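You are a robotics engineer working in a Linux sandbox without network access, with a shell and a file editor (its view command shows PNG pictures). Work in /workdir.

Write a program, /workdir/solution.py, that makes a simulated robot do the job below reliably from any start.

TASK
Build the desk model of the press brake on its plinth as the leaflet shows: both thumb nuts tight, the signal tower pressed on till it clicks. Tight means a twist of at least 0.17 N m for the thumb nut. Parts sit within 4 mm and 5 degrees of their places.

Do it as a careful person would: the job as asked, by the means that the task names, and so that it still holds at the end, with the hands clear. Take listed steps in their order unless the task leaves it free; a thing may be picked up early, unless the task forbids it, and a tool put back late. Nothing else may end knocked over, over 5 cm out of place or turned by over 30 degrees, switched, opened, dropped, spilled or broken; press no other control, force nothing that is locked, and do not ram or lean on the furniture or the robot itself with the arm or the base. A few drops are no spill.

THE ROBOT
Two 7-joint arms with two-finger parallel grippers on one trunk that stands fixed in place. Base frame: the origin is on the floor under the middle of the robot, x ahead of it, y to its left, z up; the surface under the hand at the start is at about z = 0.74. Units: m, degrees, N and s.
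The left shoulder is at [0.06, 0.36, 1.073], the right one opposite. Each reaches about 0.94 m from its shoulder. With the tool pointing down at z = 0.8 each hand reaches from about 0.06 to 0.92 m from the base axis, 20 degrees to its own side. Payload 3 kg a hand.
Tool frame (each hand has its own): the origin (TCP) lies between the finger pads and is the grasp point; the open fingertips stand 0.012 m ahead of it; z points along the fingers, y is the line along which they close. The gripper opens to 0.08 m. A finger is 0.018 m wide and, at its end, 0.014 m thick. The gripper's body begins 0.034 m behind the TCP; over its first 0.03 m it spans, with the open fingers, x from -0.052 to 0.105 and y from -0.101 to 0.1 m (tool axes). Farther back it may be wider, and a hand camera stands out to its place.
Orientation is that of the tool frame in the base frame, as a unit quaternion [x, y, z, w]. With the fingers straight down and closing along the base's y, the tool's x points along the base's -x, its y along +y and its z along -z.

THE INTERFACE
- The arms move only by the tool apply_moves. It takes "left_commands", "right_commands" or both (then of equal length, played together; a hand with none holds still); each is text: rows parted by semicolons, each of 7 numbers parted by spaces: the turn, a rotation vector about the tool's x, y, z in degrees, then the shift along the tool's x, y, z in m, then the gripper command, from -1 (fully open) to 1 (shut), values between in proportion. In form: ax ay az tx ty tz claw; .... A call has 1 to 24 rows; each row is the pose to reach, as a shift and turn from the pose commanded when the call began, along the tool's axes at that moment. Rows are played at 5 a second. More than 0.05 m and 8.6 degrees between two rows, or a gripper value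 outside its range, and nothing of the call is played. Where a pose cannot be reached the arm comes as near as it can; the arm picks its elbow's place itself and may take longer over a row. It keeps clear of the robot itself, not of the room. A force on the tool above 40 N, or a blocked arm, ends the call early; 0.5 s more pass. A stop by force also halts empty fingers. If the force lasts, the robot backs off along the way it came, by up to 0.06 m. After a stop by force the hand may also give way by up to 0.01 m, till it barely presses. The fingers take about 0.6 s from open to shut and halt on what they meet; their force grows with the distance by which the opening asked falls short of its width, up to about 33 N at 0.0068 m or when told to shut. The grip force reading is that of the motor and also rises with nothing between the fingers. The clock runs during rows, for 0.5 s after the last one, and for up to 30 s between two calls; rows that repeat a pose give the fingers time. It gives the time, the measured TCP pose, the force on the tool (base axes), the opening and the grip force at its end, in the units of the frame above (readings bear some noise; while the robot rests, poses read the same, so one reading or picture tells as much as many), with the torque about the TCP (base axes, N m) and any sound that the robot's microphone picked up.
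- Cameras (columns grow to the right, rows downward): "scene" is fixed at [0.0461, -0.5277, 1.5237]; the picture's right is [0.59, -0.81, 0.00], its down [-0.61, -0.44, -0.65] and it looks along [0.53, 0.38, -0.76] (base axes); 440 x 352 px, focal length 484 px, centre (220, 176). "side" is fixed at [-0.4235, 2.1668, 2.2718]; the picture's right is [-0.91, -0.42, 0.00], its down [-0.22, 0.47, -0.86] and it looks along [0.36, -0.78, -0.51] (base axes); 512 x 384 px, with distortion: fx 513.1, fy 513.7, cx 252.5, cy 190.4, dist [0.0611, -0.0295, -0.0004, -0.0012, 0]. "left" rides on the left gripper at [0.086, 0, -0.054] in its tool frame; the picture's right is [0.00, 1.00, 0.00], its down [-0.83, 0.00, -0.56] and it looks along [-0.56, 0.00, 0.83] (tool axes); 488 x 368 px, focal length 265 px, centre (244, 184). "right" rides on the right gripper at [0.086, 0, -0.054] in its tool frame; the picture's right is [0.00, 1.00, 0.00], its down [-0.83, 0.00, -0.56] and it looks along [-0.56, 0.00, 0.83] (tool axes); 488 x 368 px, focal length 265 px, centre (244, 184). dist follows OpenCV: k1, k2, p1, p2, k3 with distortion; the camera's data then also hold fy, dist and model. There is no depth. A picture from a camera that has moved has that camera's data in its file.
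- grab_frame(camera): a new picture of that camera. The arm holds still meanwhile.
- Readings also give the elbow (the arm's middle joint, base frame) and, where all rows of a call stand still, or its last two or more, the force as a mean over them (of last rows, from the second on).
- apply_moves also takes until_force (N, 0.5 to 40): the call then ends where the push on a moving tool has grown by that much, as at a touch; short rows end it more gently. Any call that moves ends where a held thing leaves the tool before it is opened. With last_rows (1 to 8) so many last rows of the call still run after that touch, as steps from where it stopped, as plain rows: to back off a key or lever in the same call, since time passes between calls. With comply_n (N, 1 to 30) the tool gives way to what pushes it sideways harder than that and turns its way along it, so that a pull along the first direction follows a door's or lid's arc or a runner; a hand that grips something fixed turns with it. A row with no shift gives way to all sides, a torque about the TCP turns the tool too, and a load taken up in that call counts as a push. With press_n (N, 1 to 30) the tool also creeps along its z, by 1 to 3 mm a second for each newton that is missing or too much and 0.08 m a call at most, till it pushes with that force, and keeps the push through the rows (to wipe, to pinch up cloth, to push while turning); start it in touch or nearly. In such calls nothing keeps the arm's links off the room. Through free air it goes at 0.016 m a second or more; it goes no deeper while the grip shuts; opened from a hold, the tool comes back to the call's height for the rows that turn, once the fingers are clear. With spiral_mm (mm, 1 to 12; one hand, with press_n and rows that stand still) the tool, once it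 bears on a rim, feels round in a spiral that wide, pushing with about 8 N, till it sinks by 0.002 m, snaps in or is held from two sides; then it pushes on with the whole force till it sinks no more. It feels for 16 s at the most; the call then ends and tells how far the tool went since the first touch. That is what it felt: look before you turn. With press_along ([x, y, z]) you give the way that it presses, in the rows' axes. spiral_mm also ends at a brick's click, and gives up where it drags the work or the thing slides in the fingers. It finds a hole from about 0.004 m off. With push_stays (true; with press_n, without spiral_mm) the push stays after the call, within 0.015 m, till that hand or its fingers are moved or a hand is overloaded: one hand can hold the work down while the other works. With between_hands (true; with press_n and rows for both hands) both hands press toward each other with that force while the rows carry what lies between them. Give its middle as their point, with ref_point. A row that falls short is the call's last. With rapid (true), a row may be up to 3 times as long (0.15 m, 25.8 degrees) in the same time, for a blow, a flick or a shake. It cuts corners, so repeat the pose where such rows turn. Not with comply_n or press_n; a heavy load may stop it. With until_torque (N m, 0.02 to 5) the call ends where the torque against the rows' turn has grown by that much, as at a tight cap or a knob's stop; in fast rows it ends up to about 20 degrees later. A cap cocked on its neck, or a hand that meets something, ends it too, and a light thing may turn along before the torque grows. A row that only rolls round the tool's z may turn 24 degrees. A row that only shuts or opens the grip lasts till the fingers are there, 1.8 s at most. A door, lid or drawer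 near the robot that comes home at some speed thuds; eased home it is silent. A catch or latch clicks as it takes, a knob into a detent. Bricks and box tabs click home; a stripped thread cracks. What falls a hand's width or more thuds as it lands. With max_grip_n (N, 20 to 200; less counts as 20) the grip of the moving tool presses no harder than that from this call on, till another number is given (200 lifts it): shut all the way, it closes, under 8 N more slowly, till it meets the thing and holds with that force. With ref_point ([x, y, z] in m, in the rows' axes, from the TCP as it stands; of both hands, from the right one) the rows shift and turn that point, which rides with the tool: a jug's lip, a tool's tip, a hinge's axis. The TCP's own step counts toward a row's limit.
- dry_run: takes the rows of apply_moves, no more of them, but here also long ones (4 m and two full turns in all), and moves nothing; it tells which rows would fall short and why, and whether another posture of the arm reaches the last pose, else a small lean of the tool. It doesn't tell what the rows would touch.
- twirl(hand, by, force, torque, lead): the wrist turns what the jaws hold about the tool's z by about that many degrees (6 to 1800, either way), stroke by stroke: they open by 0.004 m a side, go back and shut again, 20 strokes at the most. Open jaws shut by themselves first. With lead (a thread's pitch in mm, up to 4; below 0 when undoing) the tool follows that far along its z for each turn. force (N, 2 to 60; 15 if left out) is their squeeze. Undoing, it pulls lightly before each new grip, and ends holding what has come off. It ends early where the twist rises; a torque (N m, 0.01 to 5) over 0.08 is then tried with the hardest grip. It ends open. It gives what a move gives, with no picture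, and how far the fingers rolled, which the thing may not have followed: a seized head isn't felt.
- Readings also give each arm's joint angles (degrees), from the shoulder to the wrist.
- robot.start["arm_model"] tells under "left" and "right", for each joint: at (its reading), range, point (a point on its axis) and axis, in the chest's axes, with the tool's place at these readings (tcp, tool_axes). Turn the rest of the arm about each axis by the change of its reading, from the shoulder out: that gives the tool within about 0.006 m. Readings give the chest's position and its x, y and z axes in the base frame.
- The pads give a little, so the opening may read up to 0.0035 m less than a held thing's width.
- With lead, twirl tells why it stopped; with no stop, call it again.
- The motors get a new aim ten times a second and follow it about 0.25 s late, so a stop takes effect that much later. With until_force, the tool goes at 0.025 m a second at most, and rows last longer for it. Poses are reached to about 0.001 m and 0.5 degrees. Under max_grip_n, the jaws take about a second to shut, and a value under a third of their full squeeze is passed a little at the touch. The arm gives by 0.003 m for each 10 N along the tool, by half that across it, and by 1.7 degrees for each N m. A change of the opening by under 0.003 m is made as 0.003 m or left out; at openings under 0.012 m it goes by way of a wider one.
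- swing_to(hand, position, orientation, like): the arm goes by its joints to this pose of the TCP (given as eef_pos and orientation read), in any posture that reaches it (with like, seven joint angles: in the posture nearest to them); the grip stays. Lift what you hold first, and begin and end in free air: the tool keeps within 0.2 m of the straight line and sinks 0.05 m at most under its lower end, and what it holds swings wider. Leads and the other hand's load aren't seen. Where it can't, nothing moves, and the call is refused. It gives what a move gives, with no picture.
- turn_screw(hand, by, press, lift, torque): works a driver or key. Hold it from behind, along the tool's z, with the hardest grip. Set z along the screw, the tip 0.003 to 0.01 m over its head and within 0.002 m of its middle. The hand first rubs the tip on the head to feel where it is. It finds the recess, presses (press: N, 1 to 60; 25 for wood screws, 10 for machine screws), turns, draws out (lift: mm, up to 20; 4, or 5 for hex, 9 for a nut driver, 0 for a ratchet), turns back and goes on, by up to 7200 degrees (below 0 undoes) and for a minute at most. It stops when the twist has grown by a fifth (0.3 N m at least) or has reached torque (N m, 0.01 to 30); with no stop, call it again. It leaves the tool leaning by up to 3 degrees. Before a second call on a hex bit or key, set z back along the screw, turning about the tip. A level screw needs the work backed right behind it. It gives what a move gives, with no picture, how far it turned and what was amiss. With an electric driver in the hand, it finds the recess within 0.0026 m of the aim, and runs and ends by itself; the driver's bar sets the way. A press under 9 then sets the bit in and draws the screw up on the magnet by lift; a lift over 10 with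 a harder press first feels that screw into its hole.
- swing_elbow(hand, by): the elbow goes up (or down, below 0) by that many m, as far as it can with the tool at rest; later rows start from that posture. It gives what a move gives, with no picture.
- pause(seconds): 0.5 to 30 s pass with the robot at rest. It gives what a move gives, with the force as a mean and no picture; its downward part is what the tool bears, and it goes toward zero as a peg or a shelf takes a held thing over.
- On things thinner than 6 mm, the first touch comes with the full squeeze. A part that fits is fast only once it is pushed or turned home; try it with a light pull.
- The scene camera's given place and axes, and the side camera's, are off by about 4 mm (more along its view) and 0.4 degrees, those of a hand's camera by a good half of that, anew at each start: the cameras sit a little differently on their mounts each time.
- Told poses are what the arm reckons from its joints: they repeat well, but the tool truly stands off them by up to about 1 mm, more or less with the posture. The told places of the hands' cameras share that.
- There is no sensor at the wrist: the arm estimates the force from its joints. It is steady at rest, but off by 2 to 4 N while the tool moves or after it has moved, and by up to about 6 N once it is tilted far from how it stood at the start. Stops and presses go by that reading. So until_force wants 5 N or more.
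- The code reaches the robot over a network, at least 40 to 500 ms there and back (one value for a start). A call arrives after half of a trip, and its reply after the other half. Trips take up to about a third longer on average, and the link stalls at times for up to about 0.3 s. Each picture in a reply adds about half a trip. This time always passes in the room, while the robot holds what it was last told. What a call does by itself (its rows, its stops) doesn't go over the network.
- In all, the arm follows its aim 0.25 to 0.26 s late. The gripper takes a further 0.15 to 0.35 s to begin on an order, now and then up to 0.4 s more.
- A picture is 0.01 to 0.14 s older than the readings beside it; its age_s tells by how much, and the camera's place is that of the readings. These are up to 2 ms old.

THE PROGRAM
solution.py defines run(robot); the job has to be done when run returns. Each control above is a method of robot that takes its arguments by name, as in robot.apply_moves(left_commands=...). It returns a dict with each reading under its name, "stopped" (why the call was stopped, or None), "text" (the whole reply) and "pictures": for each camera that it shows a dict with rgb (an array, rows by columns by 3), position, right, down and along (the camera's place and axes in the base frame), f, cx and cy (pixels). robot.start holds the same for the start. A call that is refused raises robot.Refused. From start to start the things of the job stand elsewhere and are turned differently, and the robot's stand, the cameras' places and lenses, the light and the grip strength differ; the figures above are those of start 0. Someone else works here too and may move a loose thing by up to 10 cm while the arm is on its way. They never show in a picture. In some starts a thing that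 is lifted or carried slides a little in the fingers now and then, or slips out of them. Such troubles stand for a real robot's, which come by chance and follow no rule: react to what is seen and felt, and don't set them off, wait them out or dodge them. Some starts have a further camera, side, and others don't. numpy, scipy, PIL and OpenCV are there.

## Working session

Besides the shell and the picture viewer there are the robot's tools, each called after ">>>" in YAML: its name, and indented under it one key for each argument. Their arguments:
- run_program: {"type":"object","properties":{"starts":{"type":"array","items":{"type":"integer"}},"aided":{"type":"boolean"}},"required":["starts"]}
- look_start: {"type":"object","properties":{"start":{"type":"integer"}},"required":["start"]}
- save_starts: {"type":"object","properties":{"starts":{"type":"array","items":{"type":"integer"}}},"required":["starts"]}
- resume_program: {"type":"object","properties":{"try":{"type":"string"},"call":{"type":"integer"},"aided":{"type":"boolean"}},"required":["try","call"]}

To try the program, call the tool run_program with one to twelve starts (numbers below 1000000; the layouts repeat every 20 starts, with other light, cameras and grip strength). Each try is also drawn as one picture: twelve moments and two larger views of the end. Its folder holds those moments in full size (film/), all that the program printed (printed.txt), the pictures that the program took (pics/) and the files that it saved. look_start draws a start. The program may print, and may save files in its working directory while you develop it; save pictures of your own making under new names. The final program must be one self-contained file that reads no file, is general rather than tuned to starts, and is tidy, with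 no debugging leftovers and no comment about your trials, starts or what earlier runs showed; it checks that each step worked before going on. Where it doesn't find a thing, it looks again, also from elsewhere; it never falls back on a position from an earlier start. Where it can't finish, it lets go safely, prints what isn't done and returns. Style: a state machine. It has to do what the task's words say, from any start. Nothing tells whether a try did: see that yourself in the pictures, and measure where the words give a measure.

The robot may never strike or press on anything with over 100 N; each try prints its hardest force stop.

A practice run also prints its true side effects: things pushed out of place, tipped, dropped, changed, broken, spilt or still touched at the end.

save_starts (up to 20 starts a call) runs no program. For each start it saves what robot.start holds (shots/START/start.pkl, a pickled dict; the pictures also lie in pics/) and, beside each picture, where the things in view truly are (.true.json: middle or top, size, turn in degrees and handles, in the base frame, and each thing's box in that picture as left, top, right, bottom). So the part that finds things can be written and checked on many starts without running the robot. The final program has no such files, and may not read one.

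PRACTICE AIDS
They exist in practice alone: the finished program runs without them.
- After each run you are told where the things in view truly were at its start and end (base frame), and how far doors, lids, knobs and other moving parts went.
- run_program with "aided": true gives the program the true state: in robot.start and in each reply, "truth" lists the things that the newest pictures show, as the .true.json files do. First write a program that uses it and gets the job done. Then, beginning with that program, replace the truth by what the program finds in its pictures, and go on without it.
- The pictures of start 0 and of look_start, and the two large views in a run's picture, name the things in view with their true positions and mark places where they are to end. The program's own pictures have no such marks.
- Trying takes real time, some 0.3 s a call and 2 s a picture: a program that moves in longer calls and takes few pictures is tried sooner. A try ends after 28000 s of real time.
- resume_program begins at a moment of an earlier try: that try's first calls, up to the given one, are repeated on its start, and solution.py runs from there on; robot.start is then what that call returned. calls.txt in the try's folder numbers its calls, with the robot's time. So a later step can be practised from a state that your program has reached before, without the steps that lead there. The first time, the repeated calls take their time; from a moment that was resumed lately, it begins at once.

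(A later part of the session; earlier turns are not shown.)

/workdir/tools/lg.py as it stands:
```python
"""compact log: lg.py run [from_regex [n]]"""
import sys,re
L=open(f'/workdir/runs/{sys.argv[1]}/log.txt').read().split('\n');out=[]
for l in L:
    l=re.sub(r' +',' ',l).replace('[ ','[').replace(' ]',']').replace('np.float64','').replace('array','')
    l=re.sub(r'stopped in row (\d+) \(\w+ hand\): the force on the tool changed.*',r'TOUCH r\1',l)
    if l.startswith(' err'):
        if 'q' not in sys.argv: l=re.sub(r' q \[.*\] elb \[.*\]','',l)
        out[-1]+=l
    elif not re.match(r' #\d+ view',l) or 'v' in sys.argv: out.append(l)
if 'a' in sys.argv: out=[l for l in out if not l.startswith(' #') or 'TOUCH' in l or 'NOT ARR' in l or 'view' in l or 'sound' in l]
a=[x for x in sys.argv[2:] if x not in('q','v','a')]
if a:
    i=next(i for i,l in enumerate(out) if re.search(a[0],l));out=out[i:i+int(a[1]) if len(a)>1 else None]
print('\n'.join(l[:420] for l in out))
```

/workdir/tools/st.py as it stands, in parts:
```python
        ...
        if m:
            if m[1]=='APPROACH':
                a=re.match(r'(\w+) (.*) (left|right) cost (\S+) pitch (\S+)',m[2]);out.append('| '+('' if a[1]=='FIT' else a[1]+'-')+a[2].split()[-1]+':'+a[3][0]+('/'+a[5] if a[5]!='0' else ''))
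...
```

```bash
cd /workdir && for r in runs/021_*; do echo $r; python tools/lg.py ${r#runs/} | grep -E -A40 "^APPROACH (HAND|DRAG)" | awk '/^APPROACH (HAND|DRAG)/{print; f=0} /^GRASP/{f=4} f>0{f--; if(f<3) print}' | sed -E "s/ @.*//; s/ err.*//; s/Mz [^ ]* //; s/\{'until_force': 10\}//; s/ #[0-9]+ [0-9]+s . +\[[^ ]+ [^ ]+ /[/; s/stopped in.*/SLIP/; s/APPROACH /\n/" | tr '\n' ' ' | sed -E 's/(HAND_OVER|DRAG)/\n\1/g' | grep HAND | cut -c10-250; done
```

```text
runs/021_start160
 back gauge left cost 11.0 pitch 0 grip [-0. 9.83 9.64] w 52 up [0. 1. 0.01] [768.9] F [0.8 -1.2 0.9] o 62.0 g 0 SLIP [768.8] F [0.8 -1.2 1.] o 50.8 g 32 [813.8] F [2.1 -0.2 0.5] o 50.8 g 32  
 bed right cost 7.7 pitch 8 grip [-63.26 2.81 22.] w 44 up [-0.01 -1. 0.01] [756.] F [0.7 1.7 -0.5] o 54.6 g 0 [756.] F [0.8 1.9 -0.4] o 43.1 g 32 [801.] F [0.5 0.3 -1.9] o 43.1 g 32  
 side frame right cost 10.4 pitch 0 grip [-55.02 -6.07 100.] w 40 up [-0.24 -0.97 0.01] [773.4] F [0.9 1.9 0.] o 49.9 g 0 [773.5] F [1. 2. 0.] o 39.1 g 32 [818.7] F [1.1 3.5 -0.7] o 1.5 g 0 SLIP  
 side frame right cost 10.4 pitch 8 grip [-53.05 -3.09 100.] w 40 up [-0.29 -0.96 0.] [773.9] F [0.9 2. 0.9] o 50.2 g 0 [773.9] F [1.2 1.9 0.7] o 39.4 g 33 [819.] F [1.5 2.4 -2.8] o 39.4 g 31 
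runs/021_start161
 back gauge left cost 10.9 pitch 0 grip [0. 9.98 16.8] w 52 up [0. 1. 0.02] [768.7] F [0.8 -1. 4.8] o 61.9 g 0 [768.8] F [2.3 -1.5 2.8] o 50.8 g 27 [811.4] F [0.7 0.6 -2.3] o 50.8 g 27  
 bed left cost 8.1 pitch 8 grip [-63.33 -2.2 22.] w 44 up [-0. 1. -0.01] [754.1] F [0.1 -1.1 -0.2] o 53.6 g 0 [754.1] F [0.2 -1.2 -0.2] o 43.5 g 27 [799.3] F [1.3 -0.2 -1.5] o 43.5 g 27  
 side frame left cost 9.2 pitch 1 grip [-52.02 -8.28 100.] w 40 up [-0. -1. 0.01] [752.8] F [-1.2 -0.5 -0.9] o 49.9 g 0 TOUCH r9 [752.9] F [-0.9 -0.5 -0.9] o 55.9 g 0 [798.2] F [-0.4 -0.9 -0.9] o 55.9 g 0  
 side frame right cost 9.2 pitch 8 grip [-53.77 -9.11 100.] w 40 up [-0. -1. 0.01] [753.5] F [-0.7 0.1 0.9] o 49.9 g 0 TOUCH r10 [753.7] F [-0.6 1.1 2.4] o 39.1 g 27 [798.1] F [0.4 1.6 0.9] o 39.1 g 27 
runs/021_start162
 back gauge left cost 9.8 pitch 15 grip [-44.02 5.04 39.15] w 18 up [0. 0.97 0.22] [760.] F [0. -0.1 1.6] o 27.3 g 0 TOUCH r9 [759.9] F [0.2 -0.3 1.3] o 17.0 g 29 [803.3] F [-1.1 -0.6 -1.5] o 17.0 g 30  
 side frame right cost 9.3 pitch 1 grip [28. 9.28 57.6] w 36 up [-0.01 1. 0.01] [769.6] F [-0.1 -0.5 3.5] o 45.6 g 0 TOUCH r10 [769.5] F [-0.3 -0.7 2.8] o 35.0 g 29 [814.4] F [1. 0.6 -0.7] o 35.0 g 29 
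runs/021_start164
 side frame right cost 5.4 pitch 1 grip [-47.28 -0. 86.23] w 3 up [-0.84 -0.01 0.54] [883.1] F [0.9 -0.8 2.7] o 13.4 g 0 [883.1] F [0.8 -0.6 2.9] o 2.5 g 40 [928.5] F [1.4 0.4 -1.9] o 2.5 g 40  
 side frame right cost 19.7 pitch 16 grip [28. -10.55 60.29] w 36 up [0.01 -1. -0.02] [770.8] F [-0.9 -0.1 4.7] o 45.9 g 0 [770.7] F [0.9 0.2 6.3] o 35.0 g 40 [814.6] F [0. 0.6 -3.6] o 35.0 g 39  
 fence post right cost 8.3 pitch 0 grip [1.48 0. 6.26] w 13 up [0.86 0. 0.51] [759.1] F [1.5 -0.6 2.9] o 23.8 g 0 [759.] F [1. -0.1 2.7] o 12.9 g 40 [803.8] F [0.7 1.6 -1.2] o 12.9 g 40  
 fence post right cost 9.0 pitch 8 grip [-3.89 -0. 52.6] w 13 up [1. -0. 0.01] [760.5] F [0.1 0.9 3.5] o 23.2 g 0 [760.7] F [0.2 1.1 3.4] o 12.9 g 40 [806.2] F [0.4 -0.3 -0.7] o 12.9 g 40 
runs/021_start166
 side frame right cost 11.6 pitch 9 grip [28. -10.53 58.38] w 36 up [0.08 -0.97 0.22] [773.7] F [1.2 -2.8 0.4] o 46.1 g 0 TOUCH r9 [773.7] F [1.1 -2.7 -0.4] o 35.1 g 24 [815.7] F [0.9 -1.4 0.2] o 0.0 g 18 SLIP  
 side frame right cost 9.5 pitch 1 grip [28. -9.97 57.68] w 36 up [0.01 -1. 0.02] [770.7] F [-0.6 -3.1 2.] o 45.7 g 0 [770.6] F [-0.2 -2.9 1.6] o 35.3 g 24 [815.5] F [0.9 -1.4 -3.4] o 35.3 g 24 
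runs/021_start169
 side frame right cost 6.1 pitch 0 grip [28. 5.7 50.39] w 36 up [0. -1. 0.02] [753.4] F [0.2 -0.8 1.8] o 46.0 g 0 [753.7] F [0.1 -0.6 1.9] o 35.4 g 45 [798.3] F [-0.4 -0.2 -0.6] o 35.4 g 45 
runs/021_start170
 ram left cost 17.5 pitch 28 grip [-69.99 1.81 24.9] w 50 up [-0. -0.89 0.46] [772.5] F [0.2 1.9 -1.] o 59.9 g 0 [772.5] F [0.4 2.1 -1.1] o 49.0 g 34 [811.7] F [-0.6 2.4 -2.] o 49.0 g 34  
 tie bar right cost 10.7 pitch 15 grip [38.82 10.32 18.65] w 37 up [0.11 0.97 0.22] [768.] F [1. -1.1 0.3] o 47.6 g 0 [768.1] F [1. -0.9 0.3] o 36.4 g 34 [811.6] F [-1. -0.4 -1.9] o 36.4 g 34 
runs/021_start171
 fence post right cost 8.7 pitch 27 grip [2.22 0. 52.51] w 13 up [0.95 -0. -0.31] [756.6] F [0.7 2.1 0.6] o 23.2 g 0 [756.7] F [0.7 2.2 0.6] o 12.7 g 28 [802.4] F [-0.4 1.7 -2.8] o 12.7 g 28 
runs/021_start173
 ram left cost 8.8 pitch 8 grip [-6.51 -2.64 17.9] w 64 up [0.17 -0.99 0.02] [755.1] F [-1.2 -0.2 0.7] o 73.7 g 0 [755.] F [-1.2 -0.4 0.3] o 63.5 g 23 [800.1] F [-0.6 0.2 -0.3] o 63.5 g 23  
 tie bar left cost 8.8 pitch 8 grip [-0.58 2. 18.65] w 37 up [-0.14 0.99 -0.03] [754.9] F [0.3 -1. -0.9] o 46.9 g 0 [755.1] F [0.5 -0.7 -0.2] o 36.9 g 23 [800.4] F [-0.3 0. -1.4] o 36.9 g 23 
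runs/021_start176
 fence post right cost 8.7 pitch 16 grip [-0.68 -0. -12.85] w 10 up [1. -0. -0.01] [765.3] F [-0.9 -1. -1.] o 20.0 g 0 [765.] F [-0.9 -1.2 -0.6] o 9.0 g 26 [809.2] F [-0.9 -0.5 -3.9] o 9.0 g 26  
 fence panel left cost 9.9 pitch 16 grip [-42.77 -1.2 71.65] w 9 up [0.11 -0.99 -0.] [758.1] F [1. 1.4 2.2] o 19.1 g 0 [758.5] F [1. 1.4 2.] o 9.9 g 26 [804.3] F [0.8 1.9 -0.3] o 9.9 g 26 
runs/021_start177
 fence post right cost 6.0 pitch 0 grip [6.36 -0. 38.05] w 13 up [1. 0. 0.01] [753.7] F [-1.3 -0.4 0.5] o 23.9 g 0 [753.7] F [-1.1 -0.4 0.7] o 13.0 g 24 [798.] F [-1.3 -1.8 -0.8] o 13.0 g 24  
 fence panel right cost 7.8 pitch 0 grip [-0. -0.89 38.16] w 60 up [-0. 0.98 -0.18] [753.6] F [1.5 1.1 1.2] o 69.9 g 0 [753.5] F [0.7 -0.9 -0.5] o 59.3 g 24 [798.] F [1.7 0.2 -0.9] o 59.3 g 24 
runs/021_start178
 fence post right cost 13.9 pitch 0 grip [6.31 -0. 94.01] w 6 up [1. -0. 0.] [754.1] F [0.1 0.7 -0.6] o 16.0 g 0 [754.3] F [0.1 0.5 -0.4] o 4.8 g 37 [799.2] F [-0.5 0.8 -2.4] o 4.8 g 37  
 fence panel right cost 10.7 pitch 0 grip [-0. -6.85 31.76] w 60 up [0. -0.99 0.12] [769.6] F [-0.4 0.8 3.4] o 70.0 g 0 [769.5] F [-0.2 0.5 3.2] o 59.0 g 37 [813.6] F [0.4 1.3 -0.6] o 59.0 g 37 
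```

```bash
cd /workdir && python tools/lg.py 021_start162 "APPROACH FIT side frame right cost .* pitch 11" 14 | cut -c1-200; echo;  python tools/lg.py 021_start178 a "APPROACH HAND_OVER fence post" 60 | grep -v view | cut -c1-170
```

```text
APPROACH FIT side frame right cost 3.2 pitch 11 grip [-22. 0. 114.] w 3 up [-0. -0.19 0.98] @194 t=457 cpu=67
 #195 469s r [694.6 -162.9 928.7] F [0.9 -1.4 0.5] Mz -0.01 o 19.2 g 0 err [0.03 0.65 0.08] 
 #196 471s r {'by': 0.1} [694.7 -162.8 929.1] F [2.1 -1.8 0.] Mz -0.04 o 19.2 g 0 right hand out of reach, approached as far as the arm can: row 1
 #197 472s r [694.7 -162.9 928.7] F [2. -1.7 0.2] Mz -0.04 o 19.2 g 0 err [0.12 0.49 0.06] 
 align side frame 1 [-0.02 -0.43 -0.08 0. 0.02 -0.11] e 0.80 c 0.89 truth-est [0.52 0.18 -0.16] yaw -0 tilt 11
GRASP side frame @198 t=472 cpu=67
 #199 475s r {'until_force': 10} [693.9 -173.2 884.4] F [0.8 -1.5 1.9] Mz 0.05 o 19.2 g 0 err [-0.25 -0.82 -0.02] 
 #200 481s r [694.5 -172.2 884.5] F [1.2 1.7 0.6] Mz 0.15 o 6.8 g 29 err [0.42 0.39 0.09] 
 #201 483s r [694.4 -172.8 884.4] F [0.5 -0.3 0.2] Mz -0.11 o 12.7 g 0 err [0.21 -0.31 -0.04] 
 #202 484s r [694.5 -164.4 928.4] F [0.1 -2.6 -0.5] Mz -0.07 o 12.7 g 0 err [-0.17 -0.17 -0.25] 
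SEARCH side frame @202 t=484 cpu=67
 #203 490s r [690.4 -175.4 987.3] F [1.1 0. 0.8] Mz -0.02 o 79.7 g 0 err [0.18 0.29 -0.12] 
 #204 492s r [689.8 -178. 988.] F [1.8 -1. 0.1] Mz -0.08 o 79.7 g 0 err [0.38 -0.24 0.58] 
 #206 497s r [702.5 -205.8 987.4] F [0.2 -0.2 1.3] Mz -0.04 o 79.7 g 0 err [0.07 -0.13 -0.02] 

APPROACH HAND_OVER fence post right cost 13.9 pitch 0 grip [6.31 -0. 94.01] w 6 up [1. -0. 0.] @119 t=254 cpu=47
 align fence post 1 [0. -0.03 -0.76 0.05 -0. 0.] e 0.75 c 1.00 truth-est [-0.08 -0.16 1.88] yaw 0 tilt 90
GRASP fence post @121 t=269 cpu=47
CARRY fence post @124 t=276 cpu=47
HAND_OVER fence post @127 t=283 cpu=47
 align fence post 1 [-1.35 -0.27 0.72 -0. 0.57 0.05] e 0.67 c 0.96 truth-est [0.42 0.04 1.2] yaw -0 tilt 0
 align fence post 1 [4.8 -0.24 5.58 -0. -6.75 0.02] e 0.67 c 0.92 truth-est [-1.26 0.01 -3.27] yaw 0 tilt 0
 align fence post 1 [-0.11 -0.01 -0.07 0.01 0.14 0.06] e 0.67 c 0.92 truth-est [-1.24 0.02 -3.2] yaw 0 tilt 0
 align fence post 1 [0.17 0.25 0.39 -0. -0. 0.] e 0.74 c 0.93 truth-est [0.25 -0.21 0.81] yaw -0 tilt 0
CARRY fence post @136 t=301 cpu=47
HAND_OVER fence post @138 t=309 cpu=47
 align fence post 1 [-0.19 -0.32 0.01 -0. 0.24 0.02] e 0.63 c 0.82 truth-est [0.71 0.27 2.01] yaw -0 tilt 44
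 align fence post 1 [1.14 -0.23 3.26 -0. -0.69 0.01] e 0.60 c 0.88 truth-est [-0.01 0.18 -1.24] yaw -0 tilt 44
 align fence post 1 [0.72 -0.04 -0.19 -0. -0.61 0.] e 0.58 c 0.89 truth-est [-0.34 0.22 -1.05] yaw -0 tilt 44
 align fence post 1 [0.31 -0.12 -0.27 -0. 0. -0.] e 0.59 c 0.87 truth-est [0.4 0.39 2.28] yaw -0 tilt 44
CARRY fence post @149 t=328 cpu=48
AIM fence post @154 t=345 cpu=48
 align plinth 3 [-0.12 -0.45 0. 0. 0. -0.09] e 0.72 c 0.83 truth-est [0.45 0.32 0.] yaw 0 tilt 0
 align plinth 3 [0.27 -0.27 0.12 0. 0. 0.01] e 0.80 c 0.84 truth-est [0.18 0.6 -0.12] yaw 0 tilt 0
 align plinth 3 [-0.38 0.34 -0.29 0. 0. 0.08] e 0.67 c 0.83 truth-est [0.56 0.25 0.17] yaw 0 tilt 0
 align fence post 1 [0.29 0.45 0.13 0.08 -0.13 -0.] e 0.63 c 0.90 truth-est [-0.17 -0.22 1.63] yaw 0 tilt 1
 align fence post 1 [0.03 4.15 1.28 -0.68 -0.07 -0.] e 0.73 c 0.92 truth-est [0.05 -4.42 0.43] yaw 0 tilt 1
 align fence post 1 [0.01 1.57 0.14 0.93 -0.02 -0.] e 0.74 c 0.88 truth-est [0.06 -5.37 0.38] yaw -0 tilt 1
INSERT fence post @156 t=345 cpu=49
 #159 352s r {'until_force': 7} [631.7 46.2 864.] F [-0.8 1.2 1.] Mz 0.11 o 4.8 g 36 TOUCH r8 err [0.21 0.57 16.29] NOT ARRIVED
AIM fence post @160 t=353 cpu=49
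 align plinth 3 [0.1 0.11 -0. 0. 0. -0.01] e 0.71 c 0.91 truth-est [0.47 0.15 0.] yaw 0 tilt 0
 align plinth 3 [1.18 -0.56 0. 0. 0. -0.06] e 0.79 c 0.87 truth-est [-0.71 0.7 -0.] yaw 0 tilt 0
 align plinth 3 [-1.16 0.66 -0.09 0. 0. 0.16] e 0.68 c 0.94 truth-est [0.45 0.05 0.09] yaw -0 tilt 0
 align fence post 1 [0.16 -0.04 0.04 -0.02 -0.08 0.] e 0.72 c 0.89 truth-est [0.08 -5.78 0.55] yaw 0 tilt 1
 align fence post 1 [0.1 -4.65 1.35 -4.49 -0.03 0.01] e 0.77 c 0.87 truth-est [0.11 -4.07 -0.97] yaw -0 tilt 1
 align fence post 1 [0.01 -0.02 -0. -0.03 -0.01 -0.] e 0.77 c 0.87 truth-est [0.11 -4.07 -0.97] yaw -0 tilt 1
INSERT fence post @162 t=353 cpu=50
 #165 359s r {'until_force': 7} [631.3 45.4 864.] F [-0.4 -0.1 0.6] Mz 0.07 o 4.8 g 37 TOUCH r7 err [-0.21 -0.2 16.24] NOT ARRIVED
AIM fence post @166 t=361 cpu=50
 align plinth 3 [-0.17 -0.21 -0. 0. 0. -0.05] e 0.71 c 0.91 truth-est [0.62 0.25 0.] yaw -0 tilt 0
 align plinth 3 [0.22 -0.27 0.13 0. 0. -0.08] e 0.78 c 0.82 truth-est [0.4 0.52 -0.13] yaw 0 tilt 0
 align plinth 3 [-0.39 0.3 -0.39 0. 0. 0.11] e 0.68 c 0.93 truth-est [0.79 0.22 0.26] yaw -0 tilt 0
 align fence post 1 [-0.1 0.02 0.08 -0.02 -0. 0.] e 0.69 c 0.87 truth-est [0.45 -5.85 0.56] yaw 0 tilt 2
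 align fence post 1 [-0.06 -5.12 1.87 -5.41 -0.02 0.02] e 0.76 c 0.85 truth-est [0.42 -4.16 -1.45] yaw 0 tilt 2
 align fence post 1 [0. -0. 0.03 -0.08 -0.01 -0.] e 0.76 c 0.86 truth-est [0.42 -4.2 -1.49] yaw 0 tilt 2
INSERT fence post @168 t=361 cpu=51
 #171 367s r {'until_force': 7} [632.3 47.7 863.9] F [0.4 0.8 -0.8] Mz -0.02 o 4.8 g 37 TOUCH r8 err [0.55 0.69 16.39] NOT ARRIVED
AIM fence post @172 t=368 cpu=51
 align plinth 3 [-0.05 -0.02 0. 0. 0. -0.06] e 0.71 c 0.89 truth-est [0.84 0.24 0.] yaw -0 tilt 0
 align plinth 3 [0.53 -0.3 0.14 0. 0. -0.07] e 0.78 c 0.84 truth-est [0.31 0.55 -0.14] yaw 0 tilt 0
 align plinth 3 [-0.47 0.41 -0. 0. 0. 0.15] e 0.68 c 0.91 truth-est [0.78 0.13 -0.13] yaw -0 tilt 0
 align fence post 1 [-0.28 0.11 0.08 0.01 0.06 -0.] e 0.69 c 0.87 truth-est [0.2 -7.02 0.19] yaw 0 tilt 2
 align fence post 1 [-0.28 -6.69 1.52 -5.87 0.06 0.02] e 0.78 c 0.87 truth-est [0.2 -3.99 -1.46] yaw 0 tilt 2
 align fence post 1 [-0.02 -0.05 -0.01 -0.06 0.01 0.] e 0.78 c 0.87 truth-est [0.21 -3.98 -1.45] yaw 0 tilt 2
INSERT fence post @174 t=368 cpu=52
 #177 376s r {'until_force': 7} [630.7 42.6 849.9] F [0.3 0.5 0.9] Mz 0.04 o 4.8 g 37 TOUCH r14 err [-0.06 0.35 3.83] NOT ARRIVED
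RELEASE fence post @177 t=376 cpu=52
INSPECT fence post @179 t=379 cpu=52
 align plinth 3 [0.16 -0.05 0. 0. 0. -0.17] e 0.74 c 0.90 truth-est [0.62 0.18 0.] yaw 0 tilt 0
 align plinth 3 [0.27 -0.23 0.12 0. 0. -0.02] e 0.80 c 0.83 truth-est [0.35 0.41 -0.12] yaw 0 tilt 0
 align plinth 3 [-0.32 0.32 -0.18 0. 0. 0.1] e 0.70 c 0.93 truth-est [0.67 0.1 0.06] yaw 0 tilt 0
 align fence post 1 [-0.05 -0.4 -0.22 0.23 0.02 -0.] e 0.73 c 0.94 truth-est [0.28 -0.05 1.28] yaw 0 tilt 0
 align fence post 1 [0.61 -2. -1.17 -1.42 -0.26 0.] e 0.75 c 0.92 truth-est [-0.18 0.39 2.25] yaw 0 tilt 0
CHOOSE @182 t=385
```

```bash
cd /workdir && wc -l src/*.py && cat src/g_job.py
```

```text
   183 src/a_geom.py
   178 src/b_models.py
   338 src/c_vision.py
   141 src/c_wayward.py
   186 src/d_arm.py
   147 src/e_bench.py
   434 src/f_plan.py
   446 src/g_job.py
  2053 total
# ---------------------------------------------------------------- the job

SURVEY_SPOTS = [(0.52, 0.33, -25), (0.76, 0.33, -12), (0.76, 0.11, 0), (0.52, 0.08, -25)]
ORBIT = [(65, 0), (-20, 20), (-20, -25), (-100, 0), (-165, -15)]
ROUND = [(50, 0), (-30, 0), (-50, -25), (-130, 0)]
SIDE_STEPS = [(0, 0), (0, 0), (1.2, 0), (-1.2, 0), (0, 1), (0, -1), (2.5, 0), (-2.5, 0)]
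SURVEY_YAWS = (0, -35, 30)
TRIES_PER_PART = 10
SEARCHES_PER_THING = 14
THREAD_PITCH = 1 * MM
TIGHT_TORQUES = (0.3, 0.2)
PRESS_FORCE = 28
DRAG_FORCE = 7


class State(Enum):
    SURVEY = auto()
    CHOOSE = auto()
    SEARCH = auto()
    APPROACH = auto()
    GRASP = auto()
    TOW = auto()
    DRAG = auto()
    CARRY = auto()
    HAND_OVER = auto()
    AIM = auto()
    FOLLOW = auto()
    SET_DOWN = auto()
    INSERT = auto()
    START_THREAD = auto()
    TIGHTEN = auto()
    PRESS = auto()
    RELEASE = auto()
    INSPECT = auto()
    FINISH = auto()
    DONE = auto()


FASTENING = {NUT: State.TIGHTEN, TOWER: State.PRESS}


class Job:
    """The state machine. Each state is the method of its name, which returns the next state."""

    def __init__(self, robot):
        self.robot = robot
        self.arms = [Arm(robot, "left"), Arm(robot, "right")]
        self.arms[1].other, self.arms[0].other = self.arms
        self.bench = Bench()
        self.planner = Planner(self.bench, self.arms)
        self.plan = None
        self.sought = None
        self.in_hand = None
        self.misses = 0
        self.tries = Counter()

    def run(self, state=State.SURVEY):
        while state is not State.DONE:
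            try:
                state = getattr(self, state.name.lower())()
            except self.robot.Refused as refusal:
                print(f"The robot refused a move: {refusal}")
                state = State.DONE if state is State.FINISH else State.FINISH
        undone = [part.kind.name for part in self.bench.parts if not part.fitted]
        print("Not done: " + ", ".join(undone) if undone else "The model is built.")

    def may_try(self, what, limit=TRIES_PER_PART):
        self.tries[what] += 1
        return self.tries[what] <= limit

    # ------------------------------------------------------------ moves that several states share

    def retire(self, arm):
        if not arm.at_rest:
            arm.sweep(*self.planner.route(arm, arm.rest)[0])

    def travel(self, arm, goal, load=None):
        self.retire(arm.other)
        return arm.sweep(*self.planner.route(arm, goal, load)[0], step=0.04 if load is None else 0.03)

    def look_at(self, arm, point, yaw, **wishes):
        arm.asked_opening = FULL_OPENING
        self.travel(arm, self.planner.vantage(arm, point, yaw, **wishes))
        return arm.look()

    def look_round(self, arm, thing, turned=0):
        distance = 0.15 + thing.kind.size / 2
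        return [self.look_at(arm, thing.middle, (yaw + turned) * arm.sign, distance=distance, pitch=pitch)
                for yaw, pitch in ROUND]

    def overview(self, yaw):
        """Pictures of the whole table, from high above everything on it."""
        views = []
        for arm in self.arms:
            arm.asked_opening = FULL_OPENING
            arm.sweep(raised(arm.aim, max(0, 1.05 - arm.aim[2, 3])), arm.rest)
        for arm in self.arms:
            for x, y, pitch in SURVEY_SPOTS:
                arm.sweep(looking((x, y * arm.sign, TABLE_Z), 0.39, yaw * arm.sign, pitch))
                views.append(arm.look())
            arm.sweep(arm.rest)
        return views

    def follow_hand(self):
        self.plan.part.pose = self.plan.arm.pose @ self.in_hand

    def call_witness(self):
        arm = self.plan.arm.other
        arm.asked_opening = FULL_OPENING
        arm.sweep(*self.planner.route(arm, self.planner.witness(self.plan))[0])

    def back_off(self):
        arm = self.plan.arm
        above = withdrawn(arm.aim, HOVER)
        if not arm.go(above, step=0.01):
            arm.go(above, step=0.01)

    def take_hold(self, plan):
        """Goes in and shuts the fingers on the part. Tells whether they hold it."""
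        arm, part = plan.arm, plan.part
        target = part.pose @ plan.reach
        if not arm.go(target, step=0.005, until_force=10) and gap(arm.pose, target)[0] > 2.5 * MM:
            return False
        arm.set_opening(0)
        missed = (inverse(arm.pose) @ part.pose @ plan.grip)[:3, 3]
        if arm.holds(plan.width):
            self.in_hand = pose(missed * (1, 0, 1)) @ inverse(plan.grip)
        return arm.holds(plan.width)

    def let_go(self):
        self.plan.arm.loosen(self.plan.width)
        self.in_hand = None
        self.back_off()

    def lost(self):
        """Takes the hands away from a part that they missed or dropped, to look for it below."""
        plan, part = self.plan, self.plan.part
        if self.in_hand is not None:
            self.follow_hand()
            below = (end for end in (plan.start, plan.goal)
                     if np.linalg.norm((end - part.pose)[:2, 3]) < 0.03 and part.kind.elevation(end) < MODEL_HEIGHT)
            part.pose = next(below, part.kind.on_table(part.pose))
        self.let_go()
        self.retire(plan.arm.other)
        self.sought = self.bench.plinth if part.fitted else part
        return State.SEARCH

    # ------------------------------------------------------------ the states

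    def survey(self):
        """Finds everything on the table and calibrates the cameras on the plinth."""
        bench = self.bench
        if not self.may_try(State.SURVEY, len(SURVEY_YAWS)):
            return State.FINISH
        views = self.overview(SURVEY_YAWS[self.tries[State.SURVEY] - 1])
        bench.table = Chart(views, []).table()
        large = [bench.plinth, *bench.racks, bench.leaflet]
        if not all([bench.search(thing, views, bench.standing) for thing in large]):
            return State.SURVEY
        close = [self.look_at(arm, bench.plinth.middle, yaw * arm.sign, distance=0.23, pitch=pitch)
                 for arm in self.arms for yaw, pitch in ORBIT]
        if not calibrate(self.arms, bench.plinth, views + close, bench.things):
            return State.SURVEY
        for rack in bench.racks:
            align(bench.group(rack), views, bench.things, slack(6, 6, yaw=2))
        for part in bench.parts:
            if part.pose is None:
                bench.search(part, views, bench.standing)
        return State.CHOOSE

    def choose(self):
        """Plans the next move of the leaflet's first unfinished step."""
        step = next((step for step in self.bench.steps if not all(part.fitted for part in step)), [])
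        parts = [part for part in step if not part.fitted]
        if not parts:
            return State.FINISH
        self.sought = next((part for part in parts if part.pose is None), None)
        if self.sought:
            return State.SEARCH
        self.plan = self.planner.next_plan(parts)
        return State.APPROACH if self.plan and self.may_try(self.plan.part) else State.FINISH

    def search(self):
        """Looks closely round the spot where a thing is believed to be; without such a spot, all over the table."""
        thing, bench = self.sought, self.bench
        self.planner.handy.clear()
        if not self.may_try((thing, State.SEARCH), SEARCHES_PER_THING):
            return State.FINISH
        sightings = bench.astray if thing in bench.parts else bench.standing
        yaw = SURVEY_YAWS[self.tries[thing, State.SEARCH] % len(SURVEY_YAWS) - 1]
        if thing.pose is None:
            bench.search(thing, self.overview(yaw), sightings)
            return State.SEARCH
        spot = thing.middle
        arm = min(self.arms, key=lambda arm: arm.strain(tool(spot)) - arm.sign * spot[1])
        found = bench.search(thing, self.look_round(arm, thing, yaw), sightings, GOOD_MATCH)
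        return State.CHOOSE if found and np.linalg.norm(thing.middle - spot) < 0.04 else State.SEARCH

    def approach(self):
        """Goes over the part and makes sure that it is still there."""
        plan, bench = self.plan, self.bench
        arm, part = plan.arm, plan.part
        arm.asked_opening = plan.opening
        if not self.travel(arm, withdrawn(plan.start @ plan.reach, HOVER)):
            self.planner.letdowns.append(plan.start @ plan.reach)
            return State.CHOOSE
        views = [arm.look()]
        self.sought = bench.plinth if part.fitted else part.rack or part
        if not bench.recognise(self.sought, views):
            return State.SEARCH
        part.pose = min(part.kind.alike(part.pose), key=lambda frame: gap(frame, plan.start)[1])
        if self.sought is not part:
            align([part], views, bench.things, slack(0.6, 0.6, roll=1.5, pitch=1 * (part.kind is POST)))
        distance, angle = gap(plan.start, part.pose)
        if distance > 6 * MM or angle > 6:
            return State.CHOOSE
        return State.DRAG if plan.purpose is Purpose.DRAG else State.GRASP

    def grasp(self):
        """Takes the part and, unless it serves as a handle, lifts it clear."""
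        plan, arm = self.plan, self.plan.arm
        plan.part.rack = None
        if not self.take_hold(plan):
            self.planner.letdowns.append(plan.start @ plan.reach)
            return self.lost()
        if plan.purpose is Purpose.TOW:
            return State.TOW
        arm.go(withdrawn(arm.aim, HOVER), step=0.006)
        return State.CARRY if arm.holds(plan.width) else self.lost()

    def tow(self):
        """Slides the plinth by the plate in the fingers."""
        plan, bench = self.plan, self.bench
        before = plan.arm.pose
        plan.arm.go(raised(plan.goal @ inverse(plan.start) @ plan.arm.aim, -0.5 * MM), step=0.004, hold=2)
        bench.put(bench.plinth, shift(*(plan.arm.pose - before)[:2, 3]) @ bench.plinth.pose)
        plan.goal = plan.part.pose
        return State.RELEASE

    def drag(self):
        """Pulls a part that can't be gripped along under the shut fingertips."""
        plan, arm = self.plan, self.plan.arm
        arm.set_opening(0)
        arm.go(raised(plan.part.pose @ plan.reach, -8 * MM), step=0.003, until_force=6)
        arm.go(plan.goal @ inverse(plan.start) @ arm.aim, step=0.002, press_n=DRAG_FORCE,
               press_along=(-arm.aim[2, :3]).tolist())
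        self.back_off()
        self.sought = plan.part
        return State.SEARCH

    def carry(self):
        """Brings the part to the other hand, or over its goal with the idle hand's camera beside it."""
        plan = self.plan
        self.follow_hand()
        passing = plan.purpose is Purpose.HAND_OVER
        over = plan.goal if passing else raised(plan.goal @ pose(plan.part.kind.bypass), SLIDE)
        self.travel(plan.arm, over @ inverse(self.in_hand), plan.part)
        self.follow_hand()
        if not plan.arm.holds(plan.width):
            return self.lost()
        if passing:
            return State.HAND_OVER
        self.call_witness()
        self.misses, plan.arm.sounds = 0, ""
        return State.AIM

    def hand_over(self):
        """The other hand takes the part by its top, and the first one lets go."""
        plan, bench, sequel = self.plan, self.bench, self.plan.sequel
        giver, taker, part = plan.arm, sequel.arm, plan.part
        taker.asked_opening = sequel.opening
        if taker.at_rest:
            taker.sweep(backed(part.pose @ sequel.grip, 3 * HOVER))
        taker.go(backed(part.pose @ sequel.grip, HOVER), step=0.015, hold=2)
        giver.go(hold=1)
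        if not giver.holds(plan.width):
            taker.go(backed(taker.aim, 2 * HOVER))
            return self.lost()
        views = [giver.look(), taker.look()]
        self.follow_hand()
        bench.check_hold(part, views, giver.pose, plan.pinched)
        align([part], views[1:], bench.things, slack(1.5, 3, 1.5), taker.pose)
        if not self.take_hold(sequel):
            taker.loosen(sequel.width)
            taker.go(backed(taker.aim, 3 * HOVER), step=0.01)
            return State.HAND_OVER if self.may_try(part) else State.FINISH
        giver.loosen(plan.width)
        giver.go(backed(giver.aim, 3 * HOVER), step=0.01)
        self.plan = sequel
        return State.CARRY

    def aim(self):
        """Finds the held part and its goal in the pictures of both hands."""
        plan, bench = self.plan, self.bench
        views = [plan.arm.look(), plan.arm.other.look()]
        self.follow_hand()
        if plan.purpose is Purpose.FIT:
            if not bench.locate_model(*views):
                return State.FOLLOW
            plan.goal = bench.locate_seat(plan.part, views)
        bench.check_hold(plan.part, views, plan.arm.pose, plan.pinched)
        self.in_hand = inverse(plan.arm.pose) @ plan.part.pose
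        return State.INSERT if plan.purpose is Purpose.FIT else State.SET_DOWN

    def follow(self):
        """Looks for the model, which has been moved, with the idle hand, while the other one keeps what it holds."""
        plan, bench = self.plan, self.bench
        load = None if self.in_hand is None else plan.part
        self.travel(plan.arm, plan.arm.rest, load)
        plan.part.pose = None
        views = self.look_round(plan.arm.other, bench.plinth)
        if not bench.search(bench.plinth, views, bench.standing, GOOD_MATCH) or not self.may_try(plan.part):
            return State.FINISH
        plan.goal = bench.plinth.pose @ plan.part.seat
        if not load:
            self.travel(plan.arm, raised(plan.goal @ plan.grip, HOVER))
            return State.INSPECT
        if plan.arm.strain(plan.goal @ plan.grip) > 1:
            plan.goal, plan.purpose = self.planner.refuge(plan), Purpose.SET_ASIDE
        return State.CARRY

    def set_down(self):
        """Stands the part on the table."""
        plan = self.plan
        goal = plan.goal @ inverse(self.in_hand)
        plan.arm.go(raised(goal, 0.014), step=0.01)
        plan.arm.go(raised(goal, -1 * MM), step=0.0015, until_force=6)
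        if not plan.arm.holds(plan.width):
            return self.lost()
        plan.part.pose = plan.goal
        self.let_go()
        self.retire(plan.arm.other)
        return State.CHOOSE

    def insert(self):
        """Lowers the part into its place; where it lands on an edge, the next try goes a little to one side."""
        plan = self.plan
        arm, kind = plan.arm, plan.part.kind
        goal = plan.goal @ inverse(self.in_hand)
        goal = shift(*apply(turn("z", arm.twist(goal)), (*SIDE_STEPS[self.misses], 0)) * MM) @ goal
        beside = pose(plan.goal[:3, :2] @ kind.bypass[:2]) @ goal
        arm.go(raised(beside, kind.bypass[2] + 0.012), raised(beside, kind.travel + 0.008), step=0.006)
        if arm.holds(plan.width):
            arm.go(raised(goal, kind.travel + 0.004), step=0.002, hold=1)
        if arm.holds(plan.width):
            arm.go(raised(goal, -1.5 * MM), step=0.0015, until_force=7)
        if not arm.holds(plan.width):
            return self.lost()
        self.misses += 1
        if arm.pose[2, 3] - goal[2, 3] > kind.proud + 3 * MM and self.misses < len(SIDE_STEPS):
            arm.go(raised(goal, kind.travel + 0.014), step=0.005, hold=2)
            return State.AIM
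        return State.START_THREAD if kind is NUT else FASTENING.get(kind, State.RELEASE)

    def start_thread(self):
        """Turns the nut on the end of its stud, first back and then on, so that it takes the thread."""
        plan, arm = self.plan, self.plan.arm
        self.retire(arm.other)
        axis = pose(plan.goal[:3, 3])
        for end, sink in enumerate((0, 1.2 * MM)):
            degrees = 0.9 * arm.roll_room()[end]
            shares = np.linspace(0, 1, int(abs(degrees) / 7) + 2)[1:]
            arm.go(*[raised(axis @ turn("z", -share * degrees) @ inverse(axis) @ arm.aim, -share * sink)
                     for share in shares])
        return State.TIGHTEN

    def tighten(self):
        """Runs the nut down with a light grip, which slips at the end, then turns it tight with a firm one."""
        plan, arm = self.plan, self.plan.arm
        centre, loose = (plan.goal @ plan.grip)[:3, 3], plan.width + 7 * MM

        def new_grip(opening, position):
            arm.set_opening(loose)
            arm.roll(arm.roll_room()[0], position)
            arm.set_opening(opening)

        def resists(torque):
            arm.roll(45, centre, rate=2, until_torque=torque)
            return "torque" in str(arm.reply["stopped"])

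        arm.set_opening(loose)
        arm.go(tool(centre, arm.twist(arm.aim)), step=0.004, until_force=10)
        for strokes in (8, 2, 4):
            for _ in range(strokes):
                new_grip(plan.width - 2.5 * MM, centre + THREAD_PITCH * UP)
                arm.roll(arm.roll_room()[1], centre)
            for torque in TIGHT_TORQUES:
                new_grip(0, centre)
                if all(resists(torque) for _ in range(2)):
                    plan.part.fastened = True
                    return State.RELEASE
        return State.RELEASE

    def press(self):
        """Presses on the top of the tower with the shut fingertips and listens for its click."""
        plan, arm = self.plan, self.plan.arm
        if self.in_hand is not None:
            self.let_go()
        top = tool(apply(plan.goal, (0, 0, TOWER.corners[:, 2].max() + FINGERTIP)), arm.twist(arm.aim))
        arm.set_opening(0)
        arm.go(raised(top, 0.012), step=0.006, hold=1)
        arm.go(raised(top, -3 * MM), step=0.0015, until_force=6)
        arm.go(hold=12, press_n=PRESS_FORCE)
        plan.part.fastened = "snap" in arm.sounds or "click" in arm.sounds
        self.back_off()
        arm.set_opening(FULL_OPENING / 2)
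        return State.INSPECT

    def release(self):
        """Lets go of the part in its place."""
        self.let_go()
        return State.INSPECT

    def inspect(self):
        """Checks with both cameras that the part sits in its place."""
        arm, part, bench = self.plan.arm, self.plan.part, self.bench
        part.pose = self.plan.goal
        if arm.other.at_rest:
            self.call_witness()
        views = [arm.look(), arm.other.look()]
        self.retire(arm.other)
        if not bench.locate_model(*views):
            return State.FOLLOW
        self.sought, part.fitted = part, False
        if not bench.find_at_seat(part, views):
            return State.SEARCH
        part.fitted = bench.is_seated(part) and (part.fastened or part.kind not in FASTENING)
        centred = np.linalg.norm((part.pose - self.plan.goal)[:2, 3]) < 3 * MM
        if not part.fitted and centred and part.kind in FASTENING:
            return FASTENING[part.kind] if self.may_try((part, "fastening"), 2) else State.FINISH
        return State.CHOOSE

    def finish(self):
        """Puts back what a hand still holds and takes the hands clear."""
        if self.in_hand is not None:
            self.plan.goal = self.planner.refuge(self.plan)
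            self.follow_hand()
            self.travel(self.plan.arm, raised(self.plan.goal @ inverse(self.in_hand), HOVER), self.plan.part)
            self.set_down()
        for arm in self.arms:
            self.retire(arm)
        return State.DONE


def run(robot):
    Job(robot).run()
```

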